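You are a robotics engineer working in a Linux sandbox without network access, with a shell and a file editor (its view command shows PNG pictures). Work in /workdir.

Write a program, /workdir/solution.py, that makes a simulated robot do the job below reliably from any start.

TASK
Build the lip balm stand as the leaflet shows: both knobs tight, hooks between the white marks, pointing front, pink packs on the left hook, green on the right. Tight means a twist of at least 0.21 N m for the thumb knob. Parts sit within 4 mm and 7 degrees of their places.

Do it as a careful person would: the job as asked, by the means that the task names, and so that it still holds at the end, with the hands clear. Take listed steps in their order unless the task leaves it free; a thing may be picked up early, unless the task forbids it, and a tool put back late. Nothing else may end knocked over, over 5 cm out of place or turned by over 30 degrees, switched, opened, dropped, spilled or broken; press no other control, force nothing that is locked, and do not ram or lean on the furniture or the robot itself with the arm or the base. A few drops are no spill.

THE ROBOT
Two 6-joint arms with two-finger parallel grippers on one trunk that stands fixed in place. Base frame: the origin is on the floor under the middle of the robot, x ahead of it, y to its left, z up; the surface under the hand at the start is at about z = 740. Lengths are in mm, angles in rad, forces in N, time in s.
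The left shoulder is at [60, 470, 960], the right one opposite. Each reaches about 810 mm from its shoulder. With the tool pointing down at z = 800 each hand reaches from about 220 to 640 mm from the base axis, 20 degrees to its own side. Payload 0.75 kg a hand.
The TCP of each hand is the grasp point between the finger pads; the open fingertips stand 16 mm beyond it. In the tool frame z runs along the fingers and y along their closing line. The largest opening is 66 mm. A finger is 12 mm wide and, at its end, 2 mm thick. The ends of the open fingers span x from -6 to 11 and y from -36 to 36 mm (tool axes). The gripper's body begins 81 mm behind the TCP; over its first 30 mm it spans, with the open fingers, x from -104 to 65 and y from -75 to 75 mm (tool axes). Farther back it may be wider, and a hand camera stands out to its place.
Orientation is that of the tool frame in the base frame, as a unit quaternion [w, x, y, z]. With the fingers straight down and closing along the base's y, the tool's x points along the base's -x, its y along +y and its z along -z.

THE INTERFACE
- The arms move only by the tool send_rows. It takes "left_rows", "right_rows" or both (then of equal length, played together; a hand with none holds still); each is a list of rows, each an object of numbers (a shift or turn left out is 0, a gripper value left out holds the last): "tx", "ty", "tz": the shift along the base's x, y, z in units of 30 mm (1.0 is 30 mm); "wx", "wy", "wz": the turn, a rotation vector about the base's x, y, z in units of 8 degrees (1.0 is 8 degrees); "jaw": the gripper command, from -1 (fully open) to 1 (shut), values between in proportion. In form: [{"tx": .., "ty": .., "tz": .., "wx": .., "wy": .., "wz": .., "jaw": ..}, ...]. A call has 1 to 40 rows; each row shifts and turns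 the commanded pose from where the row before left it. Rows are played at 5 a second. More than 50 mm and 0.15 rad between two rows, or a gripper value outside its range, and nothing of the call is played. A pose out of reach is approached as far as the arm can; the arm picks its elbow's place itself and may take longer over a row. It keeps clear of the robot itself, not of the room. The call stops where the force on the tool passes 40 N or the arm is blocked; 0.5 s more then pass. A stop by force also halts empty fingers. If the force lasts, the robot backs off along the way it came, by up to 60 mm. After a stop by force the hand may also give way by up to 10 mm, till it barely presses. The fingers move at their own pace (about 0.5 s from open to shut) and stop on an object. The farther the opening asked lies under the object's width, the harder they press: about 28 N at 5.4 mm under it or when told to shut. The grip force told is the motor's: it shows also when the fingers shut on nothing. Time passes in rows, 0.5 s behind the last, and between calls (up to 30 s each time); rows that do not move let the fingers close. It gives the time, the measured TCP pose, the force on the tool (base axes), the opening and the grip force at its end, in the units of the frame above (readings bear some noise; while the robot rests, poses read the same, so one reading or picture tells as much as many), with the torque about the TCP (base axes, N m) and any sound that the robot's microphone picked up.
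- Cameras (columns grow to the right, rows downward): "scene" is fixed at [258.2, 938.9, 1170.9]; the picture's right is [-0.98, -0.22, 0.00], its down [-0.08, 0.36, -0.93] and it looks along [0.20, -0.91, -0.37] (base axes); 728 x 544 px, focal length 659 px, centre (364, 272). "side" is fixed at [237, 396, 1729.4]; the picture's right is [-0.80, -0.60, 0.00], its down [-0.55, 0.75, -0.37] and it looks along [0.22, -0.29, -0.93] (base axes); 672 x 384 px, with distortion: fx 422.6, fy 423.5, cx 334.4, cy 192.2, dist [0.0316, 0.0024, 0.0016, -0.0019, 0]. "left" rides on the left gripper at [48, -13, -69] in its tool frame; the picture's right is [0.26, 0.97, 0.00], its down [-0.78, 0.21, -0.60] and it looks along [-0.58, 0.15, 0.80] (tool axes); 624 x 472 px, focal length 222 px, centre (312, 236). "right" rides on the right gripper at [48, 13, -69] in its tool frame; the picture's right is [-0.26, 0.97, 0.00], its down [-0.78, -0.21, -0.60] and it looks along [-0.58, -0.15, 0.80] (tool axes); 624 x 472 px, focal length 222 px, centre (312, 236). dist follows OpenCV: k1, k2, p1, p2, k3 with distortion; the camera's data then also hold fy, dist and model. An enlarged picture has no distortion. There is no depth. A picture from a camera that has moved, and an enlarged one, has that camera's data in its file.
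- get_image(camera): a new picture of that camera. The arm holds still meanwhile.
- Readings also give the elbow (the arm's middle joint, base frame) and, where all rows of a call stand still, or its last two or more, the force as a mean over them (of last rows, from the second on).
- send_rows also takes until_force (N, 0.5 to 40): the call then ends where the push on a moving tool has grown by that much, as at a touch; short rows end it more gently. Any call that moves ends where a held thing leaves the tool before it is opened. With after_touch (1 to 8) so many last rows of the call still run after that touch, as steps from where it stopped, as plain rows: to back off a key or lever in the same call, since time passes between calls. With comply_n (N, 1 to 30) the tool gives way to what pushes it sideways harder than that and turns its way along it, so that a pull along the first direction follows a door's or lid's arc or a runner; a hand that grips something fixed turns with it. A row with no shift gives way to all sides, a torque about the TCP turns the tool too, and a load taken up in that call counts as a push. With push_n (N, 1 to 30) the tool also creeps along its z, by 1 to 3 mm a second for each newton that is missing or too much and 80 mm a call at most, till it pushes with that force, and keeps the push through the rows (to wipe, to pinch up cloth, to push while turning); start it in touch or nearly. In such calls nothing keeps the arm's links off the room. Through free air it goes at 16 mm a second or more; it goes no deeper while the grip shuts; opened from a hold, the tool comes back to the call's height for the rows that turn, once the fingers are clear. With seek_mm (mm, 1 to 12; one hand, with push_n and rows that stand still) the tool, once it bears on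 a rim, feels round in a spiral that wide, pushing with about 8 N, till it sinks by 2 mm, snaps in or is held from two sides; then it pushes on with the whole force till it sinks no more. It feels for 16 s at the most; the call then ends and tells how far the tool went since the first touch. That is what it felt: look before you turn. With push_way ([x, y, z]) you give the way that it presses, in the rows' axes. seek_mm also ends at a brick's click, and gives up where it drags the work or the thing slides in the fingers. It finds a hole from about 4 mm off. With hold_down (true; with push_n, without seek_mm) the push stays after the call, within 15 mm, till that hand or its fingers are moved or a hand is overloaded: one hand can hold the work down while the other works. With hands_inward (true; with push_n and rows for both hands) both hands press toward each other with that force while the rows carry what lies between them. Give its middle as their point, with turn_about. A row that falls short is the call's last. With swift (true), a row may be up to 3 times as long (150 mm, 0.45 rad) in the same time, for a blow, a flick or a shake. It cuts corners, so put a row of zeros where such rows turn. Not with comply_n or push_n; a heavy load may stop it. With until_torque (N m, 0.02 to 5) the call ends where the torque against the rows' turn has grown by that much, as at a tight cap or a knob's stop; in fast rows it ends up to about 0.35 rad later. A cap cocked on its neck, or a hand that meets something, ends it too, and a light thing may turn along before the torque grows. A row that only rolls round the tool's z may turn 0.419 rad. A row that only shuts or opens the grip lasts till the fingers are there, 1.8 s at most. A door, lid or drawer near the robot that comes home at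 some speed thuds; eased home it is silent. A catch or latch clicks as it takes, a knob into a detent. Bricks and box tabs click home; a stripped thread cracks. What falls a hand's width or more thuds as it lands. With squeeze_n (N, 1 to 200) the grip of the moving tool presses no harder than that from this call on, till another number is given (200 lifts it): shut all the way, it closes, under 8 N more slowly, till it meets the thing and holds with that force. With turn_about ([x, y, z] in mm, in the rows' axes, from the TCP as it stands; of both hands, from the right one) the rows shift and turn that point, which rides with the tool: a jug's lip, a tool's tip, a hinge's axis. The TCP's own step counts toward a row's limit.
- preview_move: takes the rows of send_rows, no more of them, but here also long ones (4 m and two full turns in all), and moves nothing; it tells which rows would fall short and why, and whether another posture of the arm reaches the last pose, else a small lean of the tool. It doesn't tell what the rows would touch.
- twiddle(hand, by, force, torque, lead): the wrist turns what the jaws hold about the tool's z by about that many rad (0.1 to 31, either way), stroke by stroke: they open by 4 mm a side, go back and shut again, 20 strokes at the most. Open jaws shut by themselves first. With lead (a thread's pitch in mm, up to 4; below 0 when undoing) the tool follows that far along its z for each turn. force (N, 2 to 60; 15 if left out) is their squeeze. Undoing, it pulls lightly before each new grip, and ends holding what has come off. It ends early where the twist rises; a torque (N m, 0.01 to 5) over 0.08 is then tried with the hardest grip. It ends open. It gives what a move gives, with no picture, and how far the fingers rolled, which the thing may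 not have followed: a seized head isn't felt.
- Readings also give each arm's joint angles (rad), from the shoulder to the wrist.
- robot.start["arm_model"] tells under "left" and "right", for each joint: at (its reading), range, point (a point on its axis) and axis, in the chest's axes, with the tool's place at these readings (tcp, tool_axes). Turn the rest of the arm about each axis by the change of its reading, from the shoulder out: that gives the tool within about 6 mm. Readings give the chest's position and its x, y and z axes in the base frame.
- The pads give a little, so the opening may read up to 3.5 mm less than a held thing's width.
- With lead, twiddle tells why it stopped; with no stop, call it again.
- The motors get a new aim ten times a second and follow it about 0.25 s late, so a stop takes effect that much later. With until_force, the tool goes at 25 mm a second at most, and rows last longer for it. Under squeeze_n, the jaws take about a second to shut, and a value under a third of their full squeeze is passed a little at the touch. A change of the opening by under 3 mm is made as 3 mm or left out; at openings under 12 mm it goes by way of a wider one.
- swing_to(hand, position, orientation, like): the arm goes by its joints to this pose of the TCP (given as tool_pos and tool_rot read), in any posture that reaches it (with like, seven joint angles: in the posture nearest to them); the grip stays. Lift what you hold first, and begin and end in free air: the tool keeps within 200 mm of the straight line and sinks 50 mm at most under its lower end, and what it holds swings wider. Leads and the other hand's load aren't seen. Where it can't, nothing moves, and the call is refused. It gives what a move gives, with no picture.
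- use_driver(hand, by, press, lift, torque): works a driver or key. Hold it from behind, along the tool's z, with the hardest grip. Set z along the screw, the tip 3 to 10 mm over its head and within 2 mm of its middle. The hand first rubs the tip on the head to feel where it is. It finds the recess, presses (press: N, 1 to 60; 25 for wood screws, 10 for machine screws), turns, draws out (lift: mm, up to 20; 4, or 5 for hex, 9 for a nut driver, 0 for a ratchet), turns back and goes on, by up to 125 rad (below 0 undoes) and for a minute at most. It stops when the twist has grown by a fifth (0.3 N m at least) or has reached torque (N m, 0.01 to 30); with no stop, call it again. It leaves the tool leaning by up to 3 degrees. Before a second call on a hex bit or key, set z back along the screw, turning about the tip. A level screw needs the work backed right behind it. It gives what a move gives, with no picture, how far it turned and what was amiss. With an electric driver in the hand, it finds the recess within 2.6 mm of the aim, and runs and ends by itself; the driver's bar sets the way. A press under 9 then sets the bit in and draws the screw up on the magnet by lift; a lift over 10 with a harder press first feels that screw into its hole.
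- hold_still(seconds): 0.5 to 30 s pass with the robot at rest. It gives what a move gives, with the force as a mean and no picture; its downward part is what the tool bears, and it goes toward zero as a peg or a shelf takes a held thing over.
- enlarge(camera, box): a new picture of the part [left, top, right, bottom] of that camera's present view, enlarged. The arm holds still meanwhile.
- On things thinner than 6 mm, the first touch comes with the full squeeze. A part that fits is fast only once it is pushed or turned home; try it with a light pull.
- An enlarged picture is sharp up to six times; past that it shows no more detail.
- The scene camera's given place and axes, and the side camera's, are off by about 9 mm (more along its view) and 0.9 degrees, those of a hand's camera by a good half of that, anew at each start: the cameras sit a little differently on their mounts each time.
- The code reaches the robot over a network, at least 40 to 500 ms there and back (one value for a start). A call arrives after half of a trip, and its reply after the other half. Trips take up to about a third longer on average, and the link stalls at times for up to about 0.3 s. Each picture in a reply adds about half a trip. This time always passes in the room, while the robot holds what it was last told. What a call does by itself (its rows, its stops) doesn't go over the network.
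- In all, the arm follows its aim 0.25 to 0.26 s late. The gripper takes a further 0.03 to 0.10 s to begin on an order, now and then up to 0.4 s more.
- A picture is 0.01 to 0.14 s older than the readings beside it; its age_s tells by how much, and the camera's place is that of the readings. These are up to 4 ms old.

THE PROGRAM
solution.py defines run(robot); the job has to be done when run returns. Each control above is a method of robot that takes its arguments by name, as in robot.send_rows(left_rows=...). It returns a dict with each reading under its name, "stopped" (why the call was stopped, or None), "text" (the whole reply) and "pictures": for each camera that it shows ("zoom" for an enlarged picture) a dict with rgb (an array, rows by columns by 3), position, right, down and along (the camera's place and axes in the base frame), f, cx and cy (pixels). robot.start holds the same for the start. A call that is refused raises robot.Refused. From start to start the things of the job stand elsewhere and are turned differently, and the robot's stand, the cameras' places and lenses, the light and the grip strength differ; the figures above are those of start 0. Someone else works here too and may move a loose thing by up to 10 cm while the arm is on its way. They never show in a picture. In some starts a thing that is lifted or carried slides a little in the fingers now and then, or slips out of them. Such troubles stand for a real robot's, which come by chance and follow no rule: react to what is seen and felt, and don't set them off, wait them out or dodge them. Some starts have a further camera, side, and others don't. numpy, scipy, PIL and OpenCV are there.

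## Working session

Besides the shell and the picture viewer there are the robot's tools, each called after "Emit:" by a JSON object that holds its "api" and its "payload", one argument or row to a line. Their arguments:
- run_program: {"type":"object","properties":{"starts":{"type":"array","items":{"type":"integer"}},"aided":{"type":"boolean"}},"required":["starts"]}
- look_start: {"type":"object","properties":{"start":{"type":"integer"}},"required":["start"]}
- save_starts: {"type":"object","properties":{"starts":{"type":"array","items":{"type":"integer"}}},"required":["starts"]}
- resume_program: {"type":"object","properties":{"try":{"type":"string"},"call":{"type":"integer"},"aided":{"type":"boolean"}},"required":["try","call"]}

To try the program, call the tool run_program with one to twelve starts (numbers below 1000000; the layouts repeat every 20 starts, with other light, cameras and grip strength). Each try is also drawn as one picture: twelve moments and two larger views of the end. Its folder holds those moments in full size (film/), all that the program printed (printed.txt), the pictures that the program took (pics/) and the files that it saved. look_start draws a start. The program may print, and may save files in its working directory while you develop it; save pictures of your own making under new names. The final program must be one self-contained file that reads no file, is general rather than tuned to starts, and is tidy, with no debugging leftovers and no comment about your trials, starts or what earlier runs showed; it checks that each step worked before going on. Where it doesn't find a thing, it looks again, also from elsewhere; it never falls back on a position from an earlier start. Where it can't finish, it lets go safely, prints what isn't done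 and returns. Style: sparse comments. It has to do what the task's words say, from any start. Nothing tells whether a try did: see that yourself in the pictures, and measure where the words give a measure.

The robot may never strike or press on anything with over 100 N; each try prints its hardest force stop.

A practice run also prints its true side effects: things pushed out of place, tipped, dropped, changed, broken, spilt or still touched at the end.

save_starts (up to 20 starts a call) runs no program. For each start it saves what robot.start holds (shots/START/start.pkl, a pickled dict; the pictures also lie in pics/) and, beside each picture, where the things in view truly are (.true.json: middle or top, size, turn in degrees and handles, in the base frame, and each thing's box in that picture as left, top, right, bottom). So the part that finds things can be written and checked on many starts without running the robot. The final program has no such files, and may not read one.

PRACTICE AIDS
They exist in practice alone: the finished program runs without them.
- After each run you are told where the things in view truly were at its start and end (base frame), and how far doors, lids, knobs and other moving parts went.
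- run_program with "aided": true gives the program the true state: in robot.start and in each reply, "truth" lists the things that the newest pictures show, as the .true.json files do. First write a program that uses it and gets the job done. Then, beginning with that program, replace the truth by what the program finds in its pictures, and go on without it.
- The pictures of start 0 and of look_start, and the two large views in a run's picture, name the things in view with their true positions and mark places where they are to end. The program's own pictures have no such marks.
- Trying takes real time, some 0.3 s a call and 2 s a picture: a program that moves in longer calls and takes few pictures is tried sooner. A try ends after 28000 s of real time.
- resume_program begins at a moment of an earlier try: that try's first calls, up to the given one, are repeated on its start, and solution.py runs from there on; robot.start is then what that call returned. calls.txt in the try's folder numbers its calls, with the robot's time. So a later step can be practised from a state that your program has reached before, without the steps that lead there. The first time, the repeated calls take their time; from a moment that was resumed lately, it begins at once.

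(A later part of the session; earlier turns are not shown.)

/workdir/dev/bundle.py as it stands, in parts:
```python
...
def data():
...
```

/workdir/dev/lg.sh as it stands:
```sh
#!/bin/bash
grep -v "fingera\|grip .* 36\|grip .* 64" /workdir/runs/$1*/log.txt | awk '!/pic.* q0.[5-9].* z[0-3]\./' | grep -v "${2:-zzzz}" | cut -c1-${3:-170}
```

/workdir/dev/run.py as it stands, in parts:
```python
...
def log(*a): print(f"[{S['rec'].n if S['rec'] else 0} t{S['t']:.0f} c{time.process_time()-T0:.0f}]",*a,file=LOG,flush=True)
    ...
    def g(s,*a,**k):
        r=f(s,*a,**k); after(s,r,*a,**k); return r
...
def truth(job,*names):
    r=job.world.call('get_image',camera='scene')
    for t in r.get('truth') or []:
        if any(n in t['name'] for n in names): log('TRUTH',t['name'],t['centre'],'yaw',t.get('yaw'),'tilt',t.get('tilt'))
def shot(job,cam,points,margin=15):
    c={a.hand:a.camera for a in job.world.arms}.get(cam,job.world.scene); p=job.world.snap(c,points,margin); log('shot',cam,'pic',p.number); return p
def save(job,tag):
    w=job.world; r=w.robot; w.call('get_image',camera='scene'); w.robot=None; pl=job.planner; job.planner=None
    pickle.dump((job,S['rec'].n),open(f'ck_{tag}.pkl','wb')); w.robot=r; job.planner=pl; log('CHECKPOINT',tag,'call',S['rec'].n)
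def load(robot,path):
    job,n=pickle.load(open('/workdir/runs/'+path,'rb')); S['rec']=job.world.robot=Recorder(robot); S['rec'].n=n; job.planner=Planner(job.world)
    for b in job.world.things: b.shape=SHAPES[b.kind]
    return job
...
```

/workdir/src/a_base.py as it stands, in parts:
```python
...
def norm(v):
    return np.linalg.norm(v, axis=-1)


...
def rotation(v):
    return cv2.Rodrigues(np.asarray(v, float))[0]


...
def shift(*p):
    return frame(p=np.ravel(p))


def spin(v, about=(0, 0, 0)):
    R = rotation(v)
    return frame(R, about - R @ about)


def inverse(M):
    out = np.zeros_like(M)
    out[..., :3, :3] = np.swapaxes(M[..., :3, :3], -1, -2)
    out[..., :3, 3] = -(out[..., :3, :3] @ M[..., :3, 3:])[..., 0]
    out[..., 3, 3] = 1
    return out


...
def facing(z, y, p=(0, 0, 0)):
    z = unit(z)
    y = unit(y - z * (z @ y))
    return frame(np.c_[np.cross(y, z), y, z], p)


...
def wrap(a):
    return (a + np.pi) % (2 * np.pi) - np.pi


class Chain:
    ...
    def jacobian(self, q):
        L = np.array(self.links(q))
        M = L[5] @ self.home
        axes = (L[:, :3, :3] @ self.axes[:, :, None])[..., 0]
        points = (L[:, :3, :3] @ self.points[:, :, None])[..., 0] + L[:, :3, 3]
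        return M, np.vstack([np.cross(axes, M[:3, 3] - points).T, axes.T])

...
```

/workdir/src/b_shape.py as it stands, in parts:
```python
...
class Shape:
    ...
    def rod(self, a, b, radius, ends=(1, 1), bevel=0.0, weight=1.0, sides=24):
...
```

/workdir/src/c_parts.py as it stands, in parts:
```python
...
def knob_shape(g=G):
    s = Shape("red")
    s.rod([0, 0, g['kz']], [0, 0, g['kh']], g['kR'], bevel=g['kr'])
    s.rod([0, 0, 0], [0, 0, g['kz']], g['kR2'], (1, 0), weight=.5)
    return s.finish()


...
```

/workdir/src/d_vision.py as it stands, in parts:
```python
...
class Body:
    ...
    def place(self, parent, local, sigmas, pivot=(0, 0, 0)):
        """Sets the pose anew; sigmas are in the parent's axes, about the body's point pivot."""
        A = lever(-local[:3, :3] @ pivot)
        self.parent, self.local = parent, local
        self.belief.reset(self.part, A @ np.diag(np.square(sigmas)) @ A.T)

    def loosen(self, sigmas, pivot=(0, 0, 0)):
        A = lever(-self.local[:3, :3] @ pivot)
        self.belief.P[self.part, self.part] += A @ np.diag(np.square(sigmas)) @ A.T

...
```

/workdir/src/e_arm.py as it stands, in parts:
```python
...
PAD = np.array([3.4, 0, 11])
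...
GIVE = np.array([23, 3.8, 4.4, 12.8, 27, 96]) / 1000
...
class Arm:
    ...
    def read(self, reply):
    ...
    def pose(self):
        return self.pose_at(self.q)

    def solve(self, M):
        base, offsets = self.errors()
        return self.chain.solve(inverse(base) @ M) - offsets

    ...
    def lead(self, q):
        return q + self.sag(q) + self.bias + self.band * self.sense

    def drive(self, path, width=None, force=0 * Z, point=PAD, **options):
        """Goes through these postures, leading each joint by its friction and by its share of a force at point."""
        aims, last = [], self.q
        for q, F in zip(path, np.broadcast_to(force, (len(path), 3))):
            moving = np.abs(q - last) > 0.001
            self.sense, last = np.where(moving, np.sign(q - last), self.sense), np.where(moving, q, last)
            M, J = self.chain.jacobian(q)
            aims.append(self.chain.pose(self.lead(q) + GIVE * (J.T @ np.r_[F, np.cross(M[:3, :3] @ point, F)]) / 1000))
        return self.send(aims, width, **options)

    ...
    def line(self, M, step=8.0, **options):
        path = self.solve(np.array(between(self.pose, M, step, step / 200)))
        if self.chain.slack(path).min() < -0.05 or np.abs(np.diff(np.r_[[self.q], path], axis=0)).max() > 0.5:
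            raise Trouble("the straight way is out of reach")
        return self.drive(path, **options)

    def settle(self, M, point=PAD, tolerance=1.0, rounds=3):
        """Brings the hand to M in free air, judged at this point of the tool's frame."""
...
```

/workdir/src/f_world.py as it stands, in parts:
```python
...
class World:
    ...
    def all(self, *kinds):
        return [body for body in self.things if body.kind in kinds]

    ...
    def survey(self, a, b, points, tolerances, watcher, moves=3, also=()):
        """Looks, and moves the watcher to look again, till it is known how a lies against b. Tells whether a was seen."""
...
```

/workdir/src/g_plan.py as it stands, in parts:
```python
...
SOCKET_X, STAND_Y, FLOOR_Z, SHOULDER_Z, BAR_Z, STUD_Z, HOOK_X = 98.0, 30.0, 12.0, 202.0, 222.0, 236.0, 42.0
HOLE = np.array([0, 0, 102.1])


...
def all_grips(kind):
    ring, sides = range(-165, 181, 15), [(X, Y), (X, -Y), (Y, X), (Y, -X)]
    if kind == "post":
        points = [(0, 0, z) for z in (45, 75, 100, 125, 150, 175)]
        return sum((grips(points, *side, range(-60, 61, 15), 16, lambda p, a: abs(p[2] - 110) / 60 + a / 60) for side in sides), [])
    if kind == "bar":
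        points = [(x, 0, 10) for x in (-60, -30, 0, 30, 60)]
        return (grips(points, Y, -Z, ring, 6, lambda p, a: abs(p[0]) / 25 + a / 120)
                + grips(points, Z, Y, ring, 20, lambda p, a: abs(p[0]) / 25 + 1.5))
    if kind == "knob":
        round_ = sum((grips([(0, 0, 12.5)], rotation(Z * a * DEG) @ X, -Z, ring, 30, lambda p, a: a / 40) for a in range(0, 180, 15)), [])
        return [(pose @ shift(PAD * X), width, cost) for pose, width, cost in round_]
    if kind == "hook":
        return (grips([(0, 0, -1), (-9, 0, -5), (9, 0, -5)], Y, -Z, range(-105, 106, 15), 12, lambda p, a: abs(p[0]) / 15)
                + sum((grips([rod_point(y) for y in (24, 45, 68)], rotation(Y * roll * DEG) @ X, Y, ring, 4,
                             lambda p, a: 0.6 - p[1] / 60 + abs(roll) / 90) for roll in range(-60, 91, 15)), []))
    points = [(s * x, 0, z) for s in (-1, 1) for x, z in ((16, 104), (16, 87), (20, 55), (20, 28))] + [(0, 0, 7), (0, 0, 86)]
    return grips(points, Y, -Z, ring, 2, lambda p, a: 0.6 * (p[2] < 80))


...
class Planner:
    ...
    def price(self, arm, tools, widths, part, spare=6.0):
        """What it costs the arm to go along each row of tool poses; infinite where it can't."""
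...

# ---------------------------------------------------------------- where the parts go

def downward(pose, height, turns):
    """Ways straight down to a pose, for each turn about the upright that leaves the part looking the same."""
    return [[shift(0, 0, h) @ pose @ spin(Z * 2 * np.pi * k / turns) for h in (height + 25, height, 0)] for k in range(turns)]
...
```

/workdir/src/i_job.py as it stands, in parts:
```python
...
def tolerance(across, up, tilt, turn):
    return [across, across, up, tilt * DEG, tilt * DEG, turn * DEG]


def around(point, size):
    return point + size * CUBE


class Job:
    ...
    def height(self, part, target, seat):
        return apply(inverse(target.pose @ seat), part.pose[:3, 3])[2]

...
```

Emit:
{"api": "resume_program", "payload": {
  "try": "017_start13",
  "call": 136,
  "aided": true
}}

```text
start 13: the program ran to its end; ended at 227 s after 28 calls; force stops 0; side effects: wj crossbar is still touched; picture: runs/018_start13/film.png
truly, at the start (base frame, mm): stand foot middle [481.0, 138.0, 764.0], turned -90.0 degrees; square post middle [525.0, 284.0, 748.0], turned -88.0 degrees; square post middle [522.0, 413.0, 748.0], turned -101.0 degrees; cross bar middle [329.0, 123.0, 750.0], turned 94.0 degrees; display hook middle [526.0, -94.0, 787.0], turned -104.0 degrees; lip balm pack middle [333.0, -46.0, 801.0], turned -104.0 degrees; lip balm pack middle [376.0, -143.0, 801.0], turned -104.0 degrees; display hook middle [505.0, -175.0, 787.0], turned -104.0 degrees; lip balm pack middle [313.0, -127.0, 801.0], turned -104.0 degrees; lip balm pack middle [396.0, -61.0, 801.0], turned -104.0 degrees; thumb knob middle [371.0, 328.0, 750.0], turned -58.0 degrees; thumb knob middle [322.0,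 397.0, 750.0], turned -138.0 degrees; parts block middle [441.0, -116.0, 768.0], turned -104.0 degrees; lotion pump middle [398.0, 484.0, 815.0], turned 0.0 degrees; lotion pump middle [473.0, 484.0, 815.0], turned 0.0 degrees; lotion pump middle [548.0, 484.0, 815.0], turned 0.0 degrees
truly, at the end (base frame, mm): stand foot middle [481.0, 138.0, 764.0], turned -90.0 degrees; square post middle [508.0, 40.0, 864.0], turned 180.0 degrees; square post middle [509.0, 237.0, 864.0], turned 180.0 degrees; cross bar middle [506.0, 139.0, 952.0], turned 90.0 degrees; display hook middle [526.0, -94.0, 787.0], turned -104.0 degrees; lip balm pack middle [333.0, -46.0, 801.0], turned -104.0 degrees; lip balm pack middle [376.0, -143.0, 801.0], turned -104.0 degrees; display hook middle [505.0, -175.0, 787.0], turned -104.0 degrees; lip balm pack middle [313.0, -127.0, 801.0], turned -104.0 degrees; lip balm pack middle [396.0, -61.0, 801.0], turned -104.0 degrees; thumb knob middle [507.0, 237.0, 978.0], turned 175.0 degrees; thumb knob middle [322.0, 397.0, 750.0], turned -138.0 degrees; parts block middle [441.0, -116.0, 768.0], turned -104.0 degrees; lotion pump middle [548.0, 484.0, 815.0], turned 0.0 degrees; lotion pump middle [473.0, 484.0, 815.0], turned 0.0 degrees; stand leaflet middle [757.0, 184.0, 873.0], turned -91.0 degrees
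```

```bash
cd /workdir; dev/lg.sh 018_start13 "322.0" 200; grep -A22 "^## 14[0-9] send" runs/018_start13/talk.txt | grep -v "right_\|chest\|left_[teftw]" | cut -c1-250 | head -40
```

```text
[137 t190 c0]   at [-0.3 -0.3 9.0 | 0.3 -0.1 -0.0] [13.3, -6.0, 14.2]
[138 t190 c0]   at [0.2 -0.6 8.8 | 0.1 -0.4 -0.0] [13.9, -8.9, 17.5]
[139 t190 c0] TRUTH thumb knob [511.0, 235.0, 980.0] yaw 179.0 tilt 0
[140 t192 c0] roll 1.7 q6 -2.749 aim6 -2.766 F [13.6, -8.4, 14.7] T [-0.2, -0.02, 0.05] w 30.8 33.1 [511.  234.4 990.3]
[141 t192 c0] TRUTH thumb knob [511.0, 235.0, 980.0] yaw 82.0 tilt 0
[142 t194 c0]  grip left 44 -> 43.7
[143 t198 c0] roll -5.5 q6 2.723 aim6 2.734 F [9.3, -5.4, 4.6] T [0.11, 0.28, 0.01] w 43.7 0.1 [509.9 235.7 983.4]
[144 t199 c0]  grip left 0 -> 30.2
[145 t204 c0] roll 5.5 q6 -2.752 aim6 -2.766 F [7.7, -5.1, 4.9] T [-0.17, -0.39, 0.05] w 29.3 33.0 [510.7 235.5 982.5]
[146 t204 c0] TRUTH thumb knob [512.0, 236.0, 979.0] yaw 135.0 tilt 0
[147 t204 c0] shot scene pic 1
[148 t206 c0]  grip left 44 -> 44.5
[149 t210 c0] roll -5.457999960114648 q6 2.679 aim6 2.692 F [11.6, -5.4, 4.9] T [0.05, 0.3, -0.01] w 44.5 0.0 [509.1 237.  980.8]
[150 t211 c0]  grip left 0 -> 29.0
[151 t216 c0] STOP send_rows stopped in row 19 (left hand): the torque grew by the amount asked; the commanded pose is now the measured one 
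[151 t216 c0] roll 5.5 q6 -2.386 aim6 -2.386 F [-1.0, 1.3, 0.0] T [-0.09, -0.05, -0.03] w 27.5 28.5 [511.8 237.  977.6]
[152 t216 c0] TRUTH thumb knob [507.0, 236.0, 978.0] yaw -165.0 tilt 1
[153 t216 c0] shot scene pic 2
[154 t216 c0] CHECKPOINT stop call 154
[155 t218 c0] roll 0.1 q6 -2.456 aim6 -2.486 F [7.1, -4.0, 1.8] T [0.15, 0.16, 0.04] w 27.5 28.0 [511.5 237.1 977.6]
[156 t218 c0] TRUTH thumb knob [507.0, 236.0, 978.0] yaw -170.0 tilt 1
[157 t220 c0] roll 0.1 q6 -2.553 aim6 -2.586 F [1.7, -1.1, 0.5] T [-0.16, -0.2, 0.05] w 27.5 28.1 [511.9 236.9 977.5]
[158 t220 c1] TRUTH thumb knob [507.0, 237.0, 978.0] yaw -175.0 tilt 1
[159 t222 c1] roll 0.1 q6 -2.651 aim6 -2.686 F [-12.0, 6.2, -0.6] T [0.2, -0.27, 0.21] w 27.5 27.7 [512.  237.3 977.6]
[160 t222 c1] TRUTH thumb knob [507.0, 238.0, 978.0] yaw 179.0 tilt 1
[161 t224 c1] roll 0.1 q6 -2.735 aim6 -2.786 F [-16.6, 8.8, -5.5] T [-0.1, -0.66, 0.49] w 27.5 28.3 [512.8 237.7 978.2]
[162 t224 c1] TRUTH thumb knob [507.0, 239.0, 978.0] yaw 175.0 tilt 1
[163 t226 c1]  grip left 50 -> 49.7
[164 t226 c1] shot right pic 3
## 140 send_rows {'left_rows': 5, 'until_torque': 0.15}
time: 192.1
left_joint angles: [0.49, 0.543, 0.0, 1.016, -0.021, 1.566, -2.749]
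left joints allow a turn about the tool's z of: [0.175, -5.76]
## 141 get_image {'camera': 'scene'}
## 142 send_rows {'left_rows': 3}
time: 194.5
left_mean force: [2.48, -1.56, 1.63]
left_joint angles: [0.49, 0.543, 0.0, 1.016, -0.021, 1.566, -2.758]
left joints allow a turn about the tool's z of: [0.175, -5.76]
## 143 send_rows {'left_rows': 14}
time: 197.9
left_joint angles: [0.487, 0.557, 0.0, 1.014, -0.016, 1.578, 2.723]
left joints allow a turn about the tool's z of: [5.76, -0.175]
## 144 send_rows {'left_rows': 3}
time: 199.3
left_mean force: [4.44, -2.59, 3.86]
left_joint angles: [0.487, 0.557, 0.0, 1.014, -0.016, 1.578, 2.731]
left joints allow a turn about the tool's z of: [5.76, -0.175]
## 145 send_rows {'left_rows': 19, 'until_torque': 0.15}
time: 203.7
left_joint angles: [0.489, 0.555, 0.0, 1.021, -0.023, 1.566, -2.752]
left joints allow a turn about the tool's z of: [0.175, -5.76]
## 146 get_image {'camera': 'scene'}
## 147 enlarge {'camera': 'scene', 'box': [273, 150, 394, 241]}
## 148 send_rows {'left_rows': 3}
time: 206.2
left_mean force: [3.95, -1.77, 1.75]
left_joint angles: [0.489, 0.555, 0.0, 1.021, -0.021, 1.566, -2.758]
left joints allow a turn about the tool's z of: [0.175, -5.76]
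## 149 send_rows {'left_rows': 14}
time: 209.7
left_joint angles: [0.485, 0.559, 0.0, 1.021, -0.016, 1.576, 2.679]
left joints allow a turn about the tool's z of: [5.76, -0.349]
## 150 send_rows {'left_rows': 3}
time: 211.1
```

```bash
cd /workdir
python3 - <<'E'
import cv2,numpy as np
a=cv2.imread('runs/017_start13/dbg/9.jpg'); b=cv2.imread('runs/018_start13/dbg/3.jpg'); print(a.shape,b.shape)
a=cv2.resize(a[370:544,280:480],None,fx=4,fy=4,interpolation=cv2.INTER_CUBIC); b=cv2.resize(b,None,fx=696/b.shape[0],fy=696/b.shape[0])
cv2.imwrite('tmp/a.png',(255*(np.hstack([a,b])/255.)**.7).astype(np.uint8))
E
sed -n 1,40p dev/fit.py | cut -c1-160
```

```text
(544, 728, 3) (472, 624, 3)
from shape import *

def nudge(M,d):
    """M shifted by d[:3] and turned about its own origin by d[3:], both in the base's axes."""
    return T(rv(d[3:6])@M[:3,:3],M[:3,3]+d[:3])
def skew(v): return np.array([[0,-v[2],v[1]],[v[2],0,-v[0]],[-v[1],v[0],0]])

class Link:
    """One shape in one picture. cam and obj map the state to a pose and its 6 x n derivative."""
    def __init__(s,pic,cam,shape,obj,others=lambda x:[],name='',slack=.12):
        s.pic,s.cam,s.shape,s.obj,s.others,s.name,s.slack=pic,cam,shape,obj,others,name,slack
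    def sample(s,x,B,step=7,most=350):
        (Cw,Jc),(Ow,Jo)=s.cam(x),s.obj(x); Ci=inv(Cw)
        S=samples(s.shape,Ci@Ow,s.pic,moved(s.others(x),Ci),step,most)
        W=app(Ow,S['P']); Pc=S['Pc']; Jc,Jo=Jc@B,Jo@B
        def vel(J,o): return J[None,:3]+np.cross(J[3:].T[None],(W-o)[:,None]).transpose(0,2,1)
        V=np.einsum('ij,njk->nik',Ci[:3,:3],vel(Jo,Ow[:3,3])-vel(Jc,Cw[:3,3]))
        k=s.pic['f']/Pc[:,2]
        S['J']=k[:,None,None]*(V[:,:2]-(Pc[:,:2]/Pc[:,2:])[:,:,None]*V[:,2:])
        S['Jn']=np.einsum('ni,nik->nk',S['n'],S['J']); S['k']=k
        return S

def oriented(p,tone,rho):
    """For 16 directions: how clear an edge that faces that way lies within rho pixels."""
    key=('map',tone,rho)
    if key not in p:
        im=tones(p); sc=1 if rho<4 else 2 if rho<12 else 3
        if sc>1: im=cv2.resize(im,None,fx=1/sc,fy=1/sc,interpolation=cv2.INTER_AREA)
        im=cv2.GaussianBlur(im,(0,0),.6)
        gx,gy=cv2.Sobel(im,-1,1,0,scale=.25),cv2.Sobel(im,-1,0,1,scale=.25)
        if tone: v=TONE[tone].astype(np.float32)*(1 if tone=='dark' else 2); gx,gy=gx@v,gy@v
        else:
            k=np.argmax(gx*gx+gy*gy,2)[...,None]; gx,gy=[np.take_along_axis(g,k,2)[...,0]*1.6 for g in(gx,gy)]
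        m=np.hypot(gx,gy); an=np.arctan2(gy,gx); m=np.maximum(m-2*p['grain']/sc,0); m=m/(m+(.2 if tone=='dark' else .08))
        r=max(1,int(round(rho/sc))); ker=cv2.getStructuringElement(cv2.MORPH_ELLIPSE,(2*r+1,2*r+1)); out=[]
        for b in range(16 if tone else 8):
            c=np.cos(an-b*np.pi/8); c=c if tone else np.abs(c)
            q=cv2.blur(cv2.dilate((m*np.clip((c-.88)/.08,0,1)).astype(np.float32),ker),(r|1,r|1))
            out.append(q-.6*cv2.blur(q,(8*r+9,8*r+9)))
        p[key]=(np.array(out if tone else out+out),sc)
```

View /workdir/tmp/a.png

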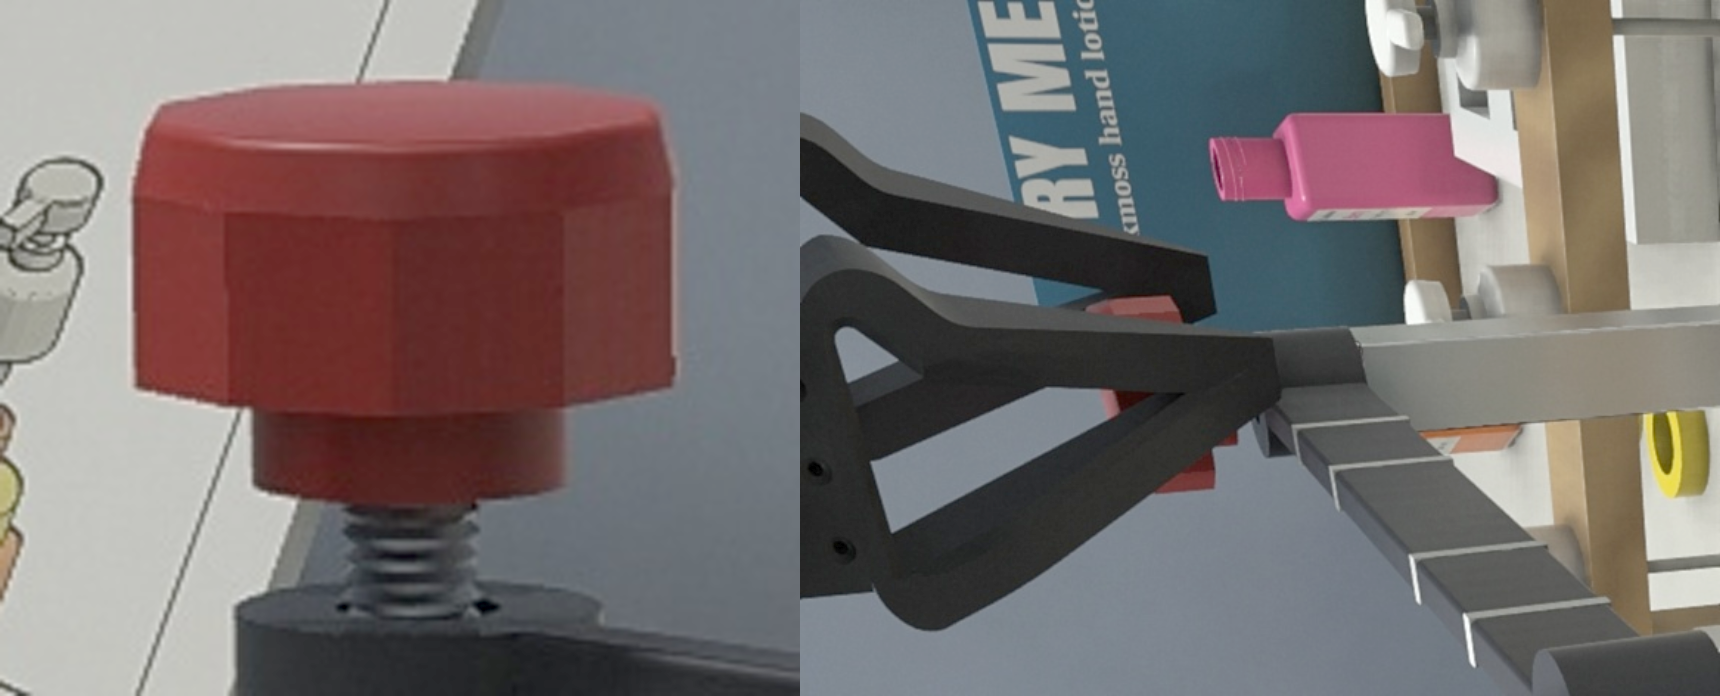

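```bash
cd /workdir; python3 - <<'E'
import re
p='src/c_parts.py'; s=open(p).read()
s=s.replace("""    s.rod([0, 0, g['kz']], [0, 0, g['kh']], g['kR'], bevel=g['kr'])
    s.rod([0, 0, 0], [0, 0, g['kz']], g['kR2'], (1, 0), weight=.5)
""","""    s.rod(6 * Z, 17 * Z, 15.6, (1, 0))
    s.rod(17 * Z, 21 * Z, 15, (0, 1), 0.6)
    s.rod(0 * Z, 6 * Z, 9.1, (1, 0))
""")
open(p,'w').write(s)
p='src/e_arm.py'; s=open(p).read()
s=s.replace('''    def drive(self, path, width=None, force=0 * Z, point=PAD, **options):
        """Goes through these postures, leading each joint by its friction and by its share of a force at point."""''','''    def drive(self, path, width=None, force=0 * Z, point=PAD, twist=0 * Z, **options):
        """Goes through these postures, leading each joint by its friction and by its share of a force and a twist."""''')
s=s.replace('''            aims.append(self.chain.pose(self.lead(q) + GIVE * (J.T @ np.r_[F, np.cross(M[:3, :3] @ point, F)]) / 1000))''','''            wrench = np.r_[F, np.cross(M[:3, :3] @ point, F) + 1000 * twist]
            aims.append(self.chain.pose(self.lead(q) + GIVE * (J.T @ wrench) / 1000))''')
open(p,'w').write(s)
p='src/g_plan.py'; s=open(p).read()
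s=s.replace('''

# ---------------------------------------------------------------- where the parts go
''','''
    def stroke(self, knob, pose, arms):
        """The hand and its poses, in the frame of the knob at pose, for the best clockwise stroke."""
        best = 0, None, None
        for arm, pitch in itertools.product(arms, sorted(range(-70, 71, 10), key=abs)):
            grip = facing(rotation(X * pitch * DEG) @ -Z, X, KNOB_GRIP) @ shift(-PAD * Z)
            grips = np.array([spin(-Z * STROKE_STEP * k) @ grip for k in range(100)])
            tools, run = pose @ grips, 0
            ways = np.stack([tools @ shift(0, 0, -25), tools], 1)
            free = self.price(arm, ways, np.full(100, 31), knob, 12) < 3.2
            smooth = np.r_[False, np.abs(np.diff(arm.solve(tools), axis=0)).max(1) < 0.33]
            for k in range(100):
                run = free[k] * (run * smooth[k] + 1)
                score = run / (1 + abs(pitch) / 40)
                if run >= 5 and score > best[0]:
                    best = score, arm, grips[k + 1 - run:k + 1]
            if best[0] > 35:
                break
        return best[1:]


# ---------------------------------------------------------------- where the parts go
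''')
s=s.replace('HOLE = np.array([0, 0, 102.1])','HOLE = np.array([0, 0, 102.1])\nKNOB_GRIP, STROKE_STEP, LEAD = 12.5 * Z, 0.135, 1.25 / (2 * np.pi)')
s=s.replace("grips([(0, 0, 12.5)], rotation","grips([KNOB_GRIP], rotation")
open(p,'w').write(s)
E
cat > solution.py <<'E'
import sys; sys.path.insert(0,'/workdir/dev')
from run import *
@guarded
def run(robot):
    job=load(robot,'017_start13/ck_knob.pkl'); w=job.world; foot=w.all('foot')[0]; bar=w.all('bar')[0]
    knob,post,seat=job.knob,job.post,job.seat; arm=knob.parent
    def st(tag):
        r=S['rec'].last; log(tag,'q6',arm.q[5].round(3),'lag',(arm.chain.solve(arm.aim)-arm.q)[5].round(3),'F',r['left_ft_force'],'T',r['left_torque'],'w',arm.width,r['left_finger_force'],arm.pose[:3,3].round(1))
    arm.line(post.pose@shift(0,0,7)@seat@inverse(knob.seat),2); h=job.height(knob,post,seat)
    knob.place(post,shift(0,0,8.5)@seat,[.3,.3,1,.01,.01,.001]); arm.load=None; arm.grip(43)
    a,grips=job.planner.stroke(knob,knob.pose,[arm]); log('stroke',len(grips),grips[0][:3,2])
    def path(gs): return arm.solve(knob.pose@np.array(gs))
    at=np.argmin(np.abs(path(grips)-arm.q).max(1))
    for k in range(10):
        arm.drive(path(grips[at::-1])); arm.settle(knob.pose@grips[0]); 
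        w.survey(knob,post,around(knob.pose[:3,3]+5*Z,28),tolerance(.5,.2,2,1e3),None,0,[bar]); h=job.height(knob,post,seat); truth(job,'knob')
        if h<.45: break
        at=min(len(grips)-1,int((h-.25)/LEAD/STROKE_STEP))
        arm.grip(0); ok=arm.drive(path(grips[:at+1]),force=-3*Z,until_torque=.15); st('stroke')
        at=np.argmin(np.abs(path(grips)-arm.q).max(1)); knob.local=shift(0,0,-LEAD*STROKE_STEP*at)@knob.local; knob.loosen([0,0,.4,0,0,0]); post.loosen([0,0,0,.006,.006,0])
        arm.grip(43)
        if not ok: break
    arm.drive(path(grips[at::-1])); arm.settle(knob.pose@grips[0]); job.grips=grips; save(job,'near'); arm.grip(0)
    z=0
    for k in range(60):
        z+=.06; arm.drive(path([spin(-Z*z)@grips[0]])); st('creep')
        if abs(S['rec'].last['left_torque'][2])>.15: truth(job,'knob')
        if abs(S['rec'].last['left_torque'][2])>1.2: break
    arm.grip(50); shot(job,'right',around(knob.pose[:3,3],25))
E
```

```text
(no output)
```

Emit:
{"api": "resume_program", "payload": {
  "try": "017_start13",
  "call": 136,
  "aided": true
}}

```text
start 13: the program ran to its end; ended at 268 s after 79 calls; force stops 0; side effects: none; picture: runs/019_start13/film.png
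truly, at the start (base frame, mm): stand foot middle [481.0, 138.0, 764.0], turned -90.0 degrees; square post middle [525.0, 284.0, 748.0], turned -88.0 degrees; square post middle [522.0, 413.0, 748.0], turned -101.0 degrees; cross bar middle [329.0, 123.0, 750.0], turned 94.0 degrees; display hook middle [526.0, -94.0, 787.0], turned -104.0 degrees; lip balm pack middle [333.0, -46.0, 801.0], turned -104.0 degrees; lip balm pack middle [376.0, -143.0, 801.0], turned -104.0 degrees; display hook middle [505.0, -175.0, 787.0], turned -104.0 degrees; lip balm pack middle [313.0, -127.0, 801.0], turned -104.0 degrees; lip balm pack middle [396.0, -61.0, 801.0], turned -104.0 degrees; thumb knob middle [371.0, 328.0, 750.0], turned -58.0 degrees; thumb knob middle [322.0, 397.0, 750.0], turned -138.0 degrees; parts block middle [441.0, -116.0, 768.0], turned -104.0 degrees; lotion pump middle [398.0, 484.0, 815.0], turned 0.0 degrees; lotion pump middle [473.0, 484.0, 815.0], turned 0.0 degrees; lotion pump middle [548.0, 484.0, 815.0], turned 0.0 degrees
truly, at the end (base frame, mm): stand foot middle [481.0, 138.0, 764.0], turned -90.0 degrees; square post middle [510.0, 40.0, 864.0], turned 180.0 degrees; square post middle [511.0, 236.0, 864.0], turned 178.0 degrees; cross bar middle [510.0, 138.0, 952.0], turned 90.0 degrees; display hook middle [526.0, -94.0, 787.0], turned -104.0 degrees; lip balm pack middle [333.0, -46.0, 801.0], turned -104.0 degrees; lip balm pack middle [376.0, -143.0, 801.0], turned -104.0 degrees; display hook middle [505.0, -175.0, 787.0], turned -104.0 degrees; lip balm pack middle [313.0, -127.0, 801.0], turned -104.0 degrees; lip balm pack middle [396.0, -61.0, 801.0], turned -104.0 degrees; thumb knob middle [511.0, 236.0, 979.0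], turned -115.0 degrees; thumb knob middle [322.0, 397.0, 750.0], turned -138.0 degrees; parts block middle [441.0, -116.0, 768.0], turned -104.0 degrees; lotion pump middle [473.0, 484.0, 815.0], turned 0.0 degrees; lotion pump middle [548.0, 484.0, 815.0], turned 0.0 degrees; stand leaflet middle [757.0, 184.0, 873.0], turned -91.0 degrees
```

```bash
cd /workdir; dev/lg.sh 019_start13 "322.0" 170 | awk 'NR<26 || /creep/ && (++n%6==0)'; cat runs/019_start13/printed.txt
```

```text
[137 t190 c0]   at [-0.0 -0.4 8.8 | 0.0 -0.6 -0.0] [15.4, -7.3, 19.2]
[138 t193 c0]  grip left 43 -> 42.8
[138 t193 c0] stroke 43 [ 0.  0. -1.]
[142 t202 c0]  settle left [0.5 -0.3 1.5 | -0.2 -0.4 0.0]
[143 t202 c1]  survey knob True sigma [0.1 0.3 0.1 | 0.3 0.3 0.1]
[143 t202 c1]   at [-0.0 0.0 8.4 | -0.1 -0.1 -0.0] 
[144 t202 c1] TRUTH thumb knob [511.0, 236.0, 980.0] yaw 179.0 tilt 0
[145 t204 c1]  grip left 0 -> 30.8
[146 t208 c1] STOP send_rows stopped in row 13 (left hand): the torque grew by the amount asked; the commanded pose is now the measured one 
[146 t208 c1] stroke q6 1.276 lag -0.0 F [3.1, -0.9, 2.8] T [0.19, 0.29, -0.04] w 30.8 33.2 [507.4 236.5 993.9]
[147 t210 c1]  grip left 43 -> 42.7
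[151 t216 c1]  settle left [0.4 -0.3 2.5 | 0.4 -0.2 -0.0]
[152 t216 c1] CHECKPOINT near call 152
[153 t217 c1]  grip left 0 -> 30.2
[154 t218 c1] creep q6 2.763 lag -0.027 F [15.0, -7.8, 4.2] T [0.23, 0.05, 0.06] w 30.2 32.5 [510.5 235.7 995.4]
[155 t219 c1] creep q6 2.697 lag -0.021 F [20.5, -10.7, 6.2] T [0.25, 0.27, 0.06] w 30.2 33.0 [510.6 235.9 995.4]
[156 t220 c1] creep q6 2.644 lag -0.028 F [11.9, -7.0, 15.3] T [0.27, 0.3, 0.07] w 30.2 32.9 [510.9 235.5 995.3]
[157 t221 c1] creep q6 2.578 lag -0.022 F [2.6, -2.7, 9.8] T [-0.06, -0.13, 0.07] w 30.2 33.1 [510.9 235.4 995.3]
[158 t221 c1] creep q6 2.52 lag -0.024 F [16.5, -9.5, 17.0] T [0.14, 0.22, 0.02] w 30.2 33.4 [510.6 235.6 995.2]
[159 t222 c1] creep q6 2.459 lag -0.023 F [16.1, -9.0, 17.5] T [0.16, 0.28, 0.06] w 30.2 32.9 [510.5 235.6 995.2]
[160 t223 c1] creep q6 2.403 lag -0.027 F [16.9, -9.4, 18.5] T [0.13, 0.25, 0.04] w 30.2 32.7 [510.1 235.6 995.1]
[161 t224 c1] creep q6 2.344 lag -0.028 F [-12.5, 6.4, 0.0] T [0.08, 0.15, 0.06] w 30.2 33.0 [510.3 235.3 995.3]
[162 t225 c1] creep q6 2.281 lag -0.025 F [-0.2, -1.6, 4.4] T [0.22, 0.42, 0.08] w 30.2 33.2 [510.8 234.7 995.4]
[163 t226 c1] creep q6 2.22 lag -0.024 F [-5.5, 2.5, 1.5] T [-0.2, 0.32, 0.11] w 30.2 33.4 [510.9 234.6 995.4]
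[164 t226 c1] creep q6 2.161 lag -0.025 F [-10.6, 4.6, -0.5] T [-0.22, 0.2, 0.08] w 30.2 32.5 [510.9 234.6 995.4]
[170 t231 c1] creep q6 1.796 lag -0.02 F [15.1, -7.9, 13.7] T [0.32, 0.58, 0.07] w 30.4 33.2 [512.4 233.3 994.9]
[176 t236 c1] creep q6 1.433 lag -0.017 F [3.2, -2.5, 6.0] T [0.15, 0.15, 0.06] w 30.4 33.3 [512.3 233.3 994.8]
[182 t241 c1] creep q6 1.068 lag -0.012 F [-4.0, 2.0, -1.0] T [0.03, -0.04, 0.08] w 30.4 33.3 [512.5 233.8 994.6]
[188 t246 c1] creep q6 0.707 lag -0.011 F [-18.3, 8.9, -0.8] T [-0.1, -0.26, 0.04] w 30.4 33.3 [512.2 234.7 994.8]
[194 t251 c1] creep q6 0.34 lag -0.004 F [-10.4, 4.8, -0.3] T [-0.19, -0.25, 0.05] w 30.4 33.7 [511.7 235.1 994.7]
[200 t256 c1] creep q6 -0.028 lag 0.004 F [-6.1, 2.9, -0.6] T [0.15, 0.16, 0.02] w 30.4 33.4 [511.3 235.6 994.5]
[206 t260 c1] creep q6 -0.386 lag 0.002 F [6.9, -2.6, 0.6] T [0.07, -0.03, 0.08] w 30.4 33.1 [510.6 236.1 994.6]
[212 t265 c1] creep q6 -0.74 lag -0.004 F [0.6, -1.4, -2.2] T [0.07, 0.13, 0.04] w 30.4 33.1 [509.3 236.8 999.4]
```

```bash
cd /workdir; python3 - <<'E'
import pickle,numpy as np
np.set_printoptions(precision=1,suppress=True,linewidth=200)
S=pickle.load(open('runs/019_start13/servo.pkl','rb'))
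for s in S[:16]+S[16:-8:5]+S[-8:]:
    h,q,a,sense,F,T,sag,n,c=s; print(c,n,f'{q[5]:.2f}',(a-q-sag)*1000,sense.astype(int),F,T)
E
```

```text
137 6 -1.06 [-4.8 25.2 -7.2  9.4 16.4 -5.4] [-1  1  1  1 -1 -1] [15.4, -7.3, 19.2] [0.29, 0.51, 0.03]
138 3 -1.06 [-4.8 26.6 -8.8  9.3 17.1 -5.4] [-1  1  1  1 -1 -1] [2.4, -1.7, 0.9] [0.12, 0.11, 0.0]
139 30 2.81 [ -0.    9.1 -16.2  -6.5  19.2   3.9] [-1  1  1  1 -1  1] [4.8, -2.9, 3.0] [-0.03, 0.1, -0.01]
140 2 2.82 [  3.4 -16.2 -33.8  -6.4  22.5   0.1] [ 1 -1 -1 -1  1  1] [3.6, -2.1, -3.0] [0.1, 0.23, 0.05]
141 2 2.81 [  3.3  22.8 -29.8  -4.2  25.1   1.4] [ 1  1 -1 -1  1 -1] [-18.3, 9.2, -7.5] [-0.11, -0.27, 0.04]
142 2 2.82 [  3.3  24.9 -31.   -4.2  28.5   1.8] [ 1  1 -1 -1  1  1] [-14.5, 7.1, -4.2] [-0.04, -0.24, 0.0]
145 3 2.82 [  3.7  22.9 -28.9  -6.1  24.6   1.8] [ 1  1 -1 -1  1  1] [-9.1, 5.3, 0.6] [0.0, 0.18, -0.02]
146 40 1.28 [    2.5    28.7   -22.9    -4.2     0.4 -4133. ] [ 1  1 -1 -1 -1 -1] [3.1, -0.9, 2.8] [0.19, 0.29, -0.04]
147 3 1.28 [ 0.  22.9  8.5  0.5  0.1 -5. ] [0 0 0 0 0 0] [-2.4, 0.7, -2.0] [0.04, -0.01, -0.03]
148 12 2.83 [-10.8   0.9  49.3  27.7 -43.2 -10.3] [-1  0  1  0 -1  1] [-17.0, 8.8, -7.1] [-0.14, -0.24, -0.04]
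149 2 2.83 [-11.7  20.4  44.6  30.1 -35.9 -18.3] [-1  1  1  1 -1 -1] [4.9, -1.6, 6.5] [0.23, 0.25, -0.02]
150 2 2.83 [-14.8  16.3  53.7  33.8 -43.9 -24.3] [-1  1  1  1 -1 -1] [2.7, -1.6, 4.8] [0.16, 0.24, 0.01]
151 2 2.82 [-14.  -24.6  54.8  33.  -42.9 -19.5] [-1 -1  1  1 -1 -1] [17.8, -9.7, 3.6] [0.1, 0.0, 0.05]
153 3 2.82 [-13.9 -24.3  54.5  33.1 -42.3 -19.5] [-1 -1  1  1 -1 -1] [19.3, -10.4, 5.1] [0.23, 0.32, 0.02]
154 1 2.76 [-13.7 -23.3  56.8  33.8 -43.3 -26.8] [-1 -1  1  1 -1 -1] [15.0, -7.8, 4.2] [0.23, 0.05, 0.06]
155 1 2.70 [-12.  -21.3  53.2  30.7 -39.9 -20.8] [-1 -1  1  1 -1 -1] [20.5, -10.7, 6.2] [0.25, 0.27, 0.06]
156 1 2.64 [-12.5  19.7  52.5  30.6 -36.6 -27.8] [-1  1  1  1 -1 -1] [11.9, -7.0, 15.3] [0.27, 0.3, 0.07]
161 1 2.34 [-12.7  22.7  21.8  28.6 -23.9 -27.9] [-1  1 -1  1  1 -1] [-12.5, 6.4, 0.0] [0.08, 0.15, 0.06]
166 1 2.04 [ -6.2  22.4  21.8  16.2 -14.7 -23. ] [ 1  1 -1 -1  1 -1] [7.1, -3.4, 8.3] [0.18, 0.72, 0.05]
171 1 1.73 [ -6.4  23.1  19.6  12.1  -7.  -19. ] [ 1  1 -1 -1  1 -1] [2.6, -2.6, 6.7] [0.08, 0.18, 0.03]
176 1 1.43 [ -4.   26.9  12.8   6.9  -1.1 -17.1] [ 1  1 -1 -1  1 -1] [3.2, -2.5, 6.0] [0.15, 0.15, 0.06]
181 1 1.13 [ -0.3  28.   10.5  -0.4   0.8 -11.1] [ 1  1 -1 -1  1 -1] [-12.3, 5.9, 0.5] [0.01, -0.34, 0.04]
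186 1 0.83 [  2.1  27.3  11.5  -5.4  -1.1 -10.1] [ 1  1 -1 -1  1 -1] [-9.4, 4.8, 0.8] [-0.02, -0.15, 0.05]
191 1 0.52 [  6.6  26.   13.5 -14.9  -7.9  -4. ] [ 1  1 -1 -1  1 -1] [-10.9, 5.0, 0.6] [-0.06, -0.21, 0.08]
196 1 0.22 [  8.6  24.3  16.  -19.7 -15.   -4. ] [ 1  1 -1 -1  1 -1] [-18.6, 9.2, -1.9] [-0.18, -0.27, 0.05]
201 1 -0.09 [ 11.3  17.4  26.9 -23.7 -26.9   3.1] [ 1  1 -1 -1  1 -1] [-21.2, 9.1, -1.6] [-0.08, -0.26, 0.07]
206 1 -0.39 [ 12.7 -22.9  52.6 -27.2 -41.8   2.2] [ 1 -1  1 -1 -1 -1] [6.9, -2.6, 0.6] [0.07, -0.03, 0.08]
207 1 -0.44 [ 12.9 -21.9  52.1 -27.1 -48.8   1.2] [ 1 -1  1 -1 -1 -1] [-8.4, 3.4, -2.6] [-0.02, -0.22, 0.07]
208 1 -0.50 [ 13.1 -21.9  53.4 -27.1 -49.5   0.2] [ 1 -1  1 -1 -1 -1] [-13.0, 6.1, -5.0] [-0.02, -0.29, 0.03]
209 1 -0.56 [ 13.2 -22.3  54.8 -27.1 -50.   -1.7] [ 1 -1  1 -1 -1 -1] [-8.2, 3.8, -3.4] [0.05, -0.17, 0.08]
210 1 -0.62 [ 13.1 -21.8  66.2 -27.2 -62.9  -0.7] [ 1 -1  1 -1 -1 -1] [-14.4, 6.6, -10.0] [-0.12, -0.11, 0.07]
211 1 -0.68 [ 13.  -22.2  67.4 -27.2 -63.4   0.3] [ 1 -1  1 -1 -1 -1] [1.6, -0.9, -1.3] [0.02, 0.12, 0.04]
212 1 -0.74 [ 13.  -22.2  67.4 -27.3 -63.4  -3.7] [ 1 -1  1 -1 -1 -1] [0.6, -1.4, -2.2] [0.07, 0.13, 0.04]
213 1 -0.80 [ 12.9 -22.3  67.5 -27.3 -63.4  -0.7] [ 1 -1  1 -1 -1 -1] [0.7, -0.9, -2.8] [0.03, 0.11, 0.07]
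214 3 -0.81 [ 12.8 -21.7  66.3 -27.4 -61.1   4.3] [ 1 -1  1 -1 -1 -1] [6.7, -3.5, 2.8] [0.05, 0.3, 0.01]
```

```bash
cd /workdir; export OMP_NUM_THREADS=1; cat > tmp/cmd.py <<'E'
import sys; sys.path.insert(0,'/workdir/dev')
from tools import *
from scipy.optimize import least_squares
np.set_printoptions(precision=1,suppress=True)
run=sys.argv[1]; S=pickle.load(open(f'runs/{run}/servo.pkl','rb')); job,_=pickle.load(open(f'runs/{run}/{sys.argv[2]}','rb'))
for arm in job.world.arms:
    D=[s for s in S if s[0]==arm.hand]; ch=arm.chain
    q=np.array([s[1] for s in D]); a=np.array([s[2] for s in D]); sense=np.array([s[3] for s in D]); sag=np.array([s[6] for s in D]); A=ch.pose(a)
    def res(p):
        o,c=p[:6],p[6:]; C0=ch.pose(a[0]+o+c); C=A.copy(); C[:,:3,:3]=A[:,:3,:3]@A[0,:3,:3].T@C0[:3,:3]; C[:,:3,3]+=C0[:3,3]-A[0,:3,3]
        return wrap(ch.solve(C)-o-q-sag-BAND*sense)*1000
    sc=np.array([2,8,4,3,4,3])
    r0=least_squares(lambda c:(res(np.r_[np.zeros(6),c])/sc).ravel(),np.zeros(6),loss='cauchy',x_scale=.01)
    r1=least_squares(lambda p:np.r_[(res(p)/sc).ravel(),p/.1],np.zeros(12),loss='cauchy',x_scale=.01)
    print(arm.hand,len(D),'belief',arm.belief.x[arm.offsets]*1000,'sd',np.sqrt(np.diag(arm.belief.P)[arm.offsets])*1000)
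    print(' fit o',r1.x[:6]*1000,'c',r1.x[6:]*1000)
    for n,p in(('none',np.zeros(12)),('c only',np.r_[np.zeros(6),r0.x]),('o+c',r1.x)): print(' ',n,np.median(np.abs(res(p)),0),np.percentile(np.abs(res(p)),85,0))
E
python3 tmp/cmd.py 016_start13 ck_bar.pkl
```

```text
left 67 belief [  0.   -4.3   6.1  -1.9   7.6 -33.5] sd [4.8 3.4 3.5 1.8 2.8 3.9]
 fit o [-2.3 -2.5  2.6  0.5  1.5 -1.4] c [ 0.7  2.3  6.2  1.4 -4.5  1.7]
  none [1.7 4.7 4.  5.3 7.2 5.4] [ 4.1 12.3 18.2 21.1 17.6 14.4]
  c only [1.1 2.8 4.3 2.4 3.8 2.9] [3.1 9.  9.4 7.2 9.9 6.3]
  o+c [1.1 3.2 4.5 2.  3.5 2.4] [ 3.1  9.2 10.9  7.3  8.9  5.6]
right 4 belief [ -1.9   1.9  -2.1  24.8 -34.2 -42.2] sd [4.8 3.7 4.4 2.4 3.2 4.3]
 fit o [-4.1  0.6  4.9  2.2 -2.1  0.4] c [-1.7  1.4  2.1  1.8 -3.4 -0.9]
  none [1.  1.  2.6 2.1 4.1 3. ] [1.7 1.7 8.6 4.9 7.9 6.2]
  c only [0.9 1.3 2.9 0.9 1.3 1.4] [1.2 2.1 4.9 1.6 2.4 2.8]
  o+c [0.7 1.7 0.8 0.4 0.6 1. ] [1.1 2.7 1.3 0.6 1.2 2.2]
```

```bash
cd /workdir; export OMP_NUM_THREADS=1; cat > tmp/cmd2.py <<'E'
import sys; sys.path.insert(0,'/workdir/dev')
from tools import *
from scipy.linalg import block_diag
from scipy.optimize import minimize
np.set_printoptions(precision=1,suppress=True)
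job,_=pickle.load(open('runs/016_start13/ck_bar.pkl','rb')); data=[]
for run in('016_start13','015_start13'):
  if not os.path.exists(f'runs/{run}/servo.pkl'): continue
  S=pickle.load(open(f'runs/{run}/servo.pkl','rb'))
  for arm in job.world.arms:
    ch=arm.chain; D=[]; last=None
    for s in S:
        if s[0]!=arm.hand: continue
        M,J=ch.jacobian(s[1]); D.append((s[1],s[2]-s[1]-s[6],s[3],np.linalg.solve(J,block_diag(np.eye(3),M[:3,:3])),J,s[1]-last if last is not None else s[3],s[8])); last=s[1]
    data.append(D)
def run(p,show=False):
    b,n,sb,L=np.exp(p[:6])/1000,np.exp(p[6:12])/1000,np.exp(p[12]),np.exp(p[13]); nll=0; E=[]
    for D in data:
        x=np.r_[np.zeros(12),BAND]; H0=np.linalg.inv(D[0][3]); P=block_diag(H0@np.diag((BAND*.6+.002)**2)@H0.T,np.diag(b**2),np.diag((sb*BAND)**2))
        for q,lag,sense,H,J,dq,c in D:
            if np.abs(dq).max()<.002: continue
            k=np.exp(-np.abs(dq).max()/L); x[6:12]*=k; P[6:12]*=k; P[:,6:12]*=k; P[6:12,6:12]+=np.diag(b**2*(1-k*k))
            A=np.c_[-H,np.eye(6),np.diag(sense)]; r=lag-A@x; R=n**2+(BAND*.5)**2*(dq*sense<.001); Sg=A@P@A.T+np.diag(R)
            m=r@np.linalg.solve(Sg,r); nll+=5*np.log(1+m/4)+.5*np.linalg.slogdet(Sg)[1]; E.append(np.r_[norm(J[:3]@r),norm(J[3:]@r)/DEG,np.abs(dq).max()])
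            K=P@A.T@np.linalg.inv(Sg+np.diag(R)*max(0,m/8-1)); x=x+K@r; P=P-K@A@P
        if show: print('band',x[12:]*1000)
    E=np.array(E)
    if show: print('b',b*1000,'n',n*1000,sb,L); [print(len(e),np.percentile(e[:,:2],[50,85],0).ravel()) for e in(E[E[:,2]>.2],E[E[:,2]<.2])]
    return nll
p=np.log([1,4,3,2,3,2,1.2,3,2.5,1.5,2,1.5,.25,.6]); run(p,True)
r=minimize(lambda v:run(v)+((v-p)**2).sum(),p,method='L-BFGS-B',options=dict(maxiter=15)); run(r.x,True)
E
python3 tmp/cmd2.py; grep "travel\|settle" runs/016_start13/log.txt | sed 's/.*\] *\(travel\|settle\)/\1/' | cut -c1-80 | head -30
```

```text
band [ 1.5 21.1  8.   2.4  2.9  2.3]
band [ 1.5 19.4  8.8  2.   2.9  2.6]
b [1. 4. 3. 2. 3. 2.] n [1.2 3.  2.5 1.5 2.  1.5] 0.25 0.6
9 [3.2 0.5 5.2 0.7]
55 [2.2 0.3 4.7 0.6]
band [ 1.4 20.5  7.5  2.2  2.9  2.4]
band [ 1.5 19.7  7.8  2.   3.   2.5]
b [2.  3.8 4.  2.6 2.7 4.3] n [0.9 2.1 2.4 2.1 3.8 2. ] 0.11749152686835189 0.12286710596878554
9 [3.2 0.5 5.  0.6]
55 [1.9 0.3 5.3 0.6]
travel left [538. 284. 800.] err [-3.6 -0.9 -3.6 | 0.4 0.3 -0.4]
travel right [384. 130. 987.] err [0.2 -0.4 -3.2 | -0.0 0.2 0.2]
settle left [0.5 -0.5 -0.5 | 0.2 -0.1 0.4]
settle left [0.6 0.6 -0.4 | 0.2 0.2 0.1]
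settle left [1.9 0.2 -0.7 | -0.1 -0.1 0.1]
travel left [511.  50. 951.] err [0.4 0.0 -4.2 | 0.7 -0.0 0.4]
settle left [0.4 0.8 -0.4 | -0.0 0.1 0.2]
travel right [ 552. -150. 1006.] err [0.5 0.5 -0.4 | -0.0 -0.3 0.1]
travel left [588. 399. 805.] err [0.8 -1.3 0.5 | -0.1 -0.1 -0.3]
settle left [-0.8 0.1 -0.6 | 0.2 0.3 0.5]
settle left [0.3 -0.1 0.0 | -0.0 0.0 -0.2]
settle left [0.7 -0.3 0.3 | -0.1 -0.3 0.2]
travel left [ 510.  247. 1003.] err [-0.1 0.1 -1.1 | 0.3 -0.4 0.1]
settle left [0.2 0.7 0.4 | 0.0 -0.1 -0.1]
travel left [326. 140. 803.] err [-1.2 -1.1 -0.5 | -0.5 0.5 0.2]
settle left [1.2 -1.4 1.5 | -0.1 0.1 0.1]
settle left [-0.3 -0.8 0.1 | -0.2 0.0 -0.2]
settle left [1.3 1.3 0.9 | -0.0 0.1 0.4]
travel left [ 509.  148. 1031.] err [-1.1 3.2 -0.4 | 0.8 -0.1 1.4]
settle left [1.0 0.2 -0.6 | -0.2 -0.1 0.0]
```

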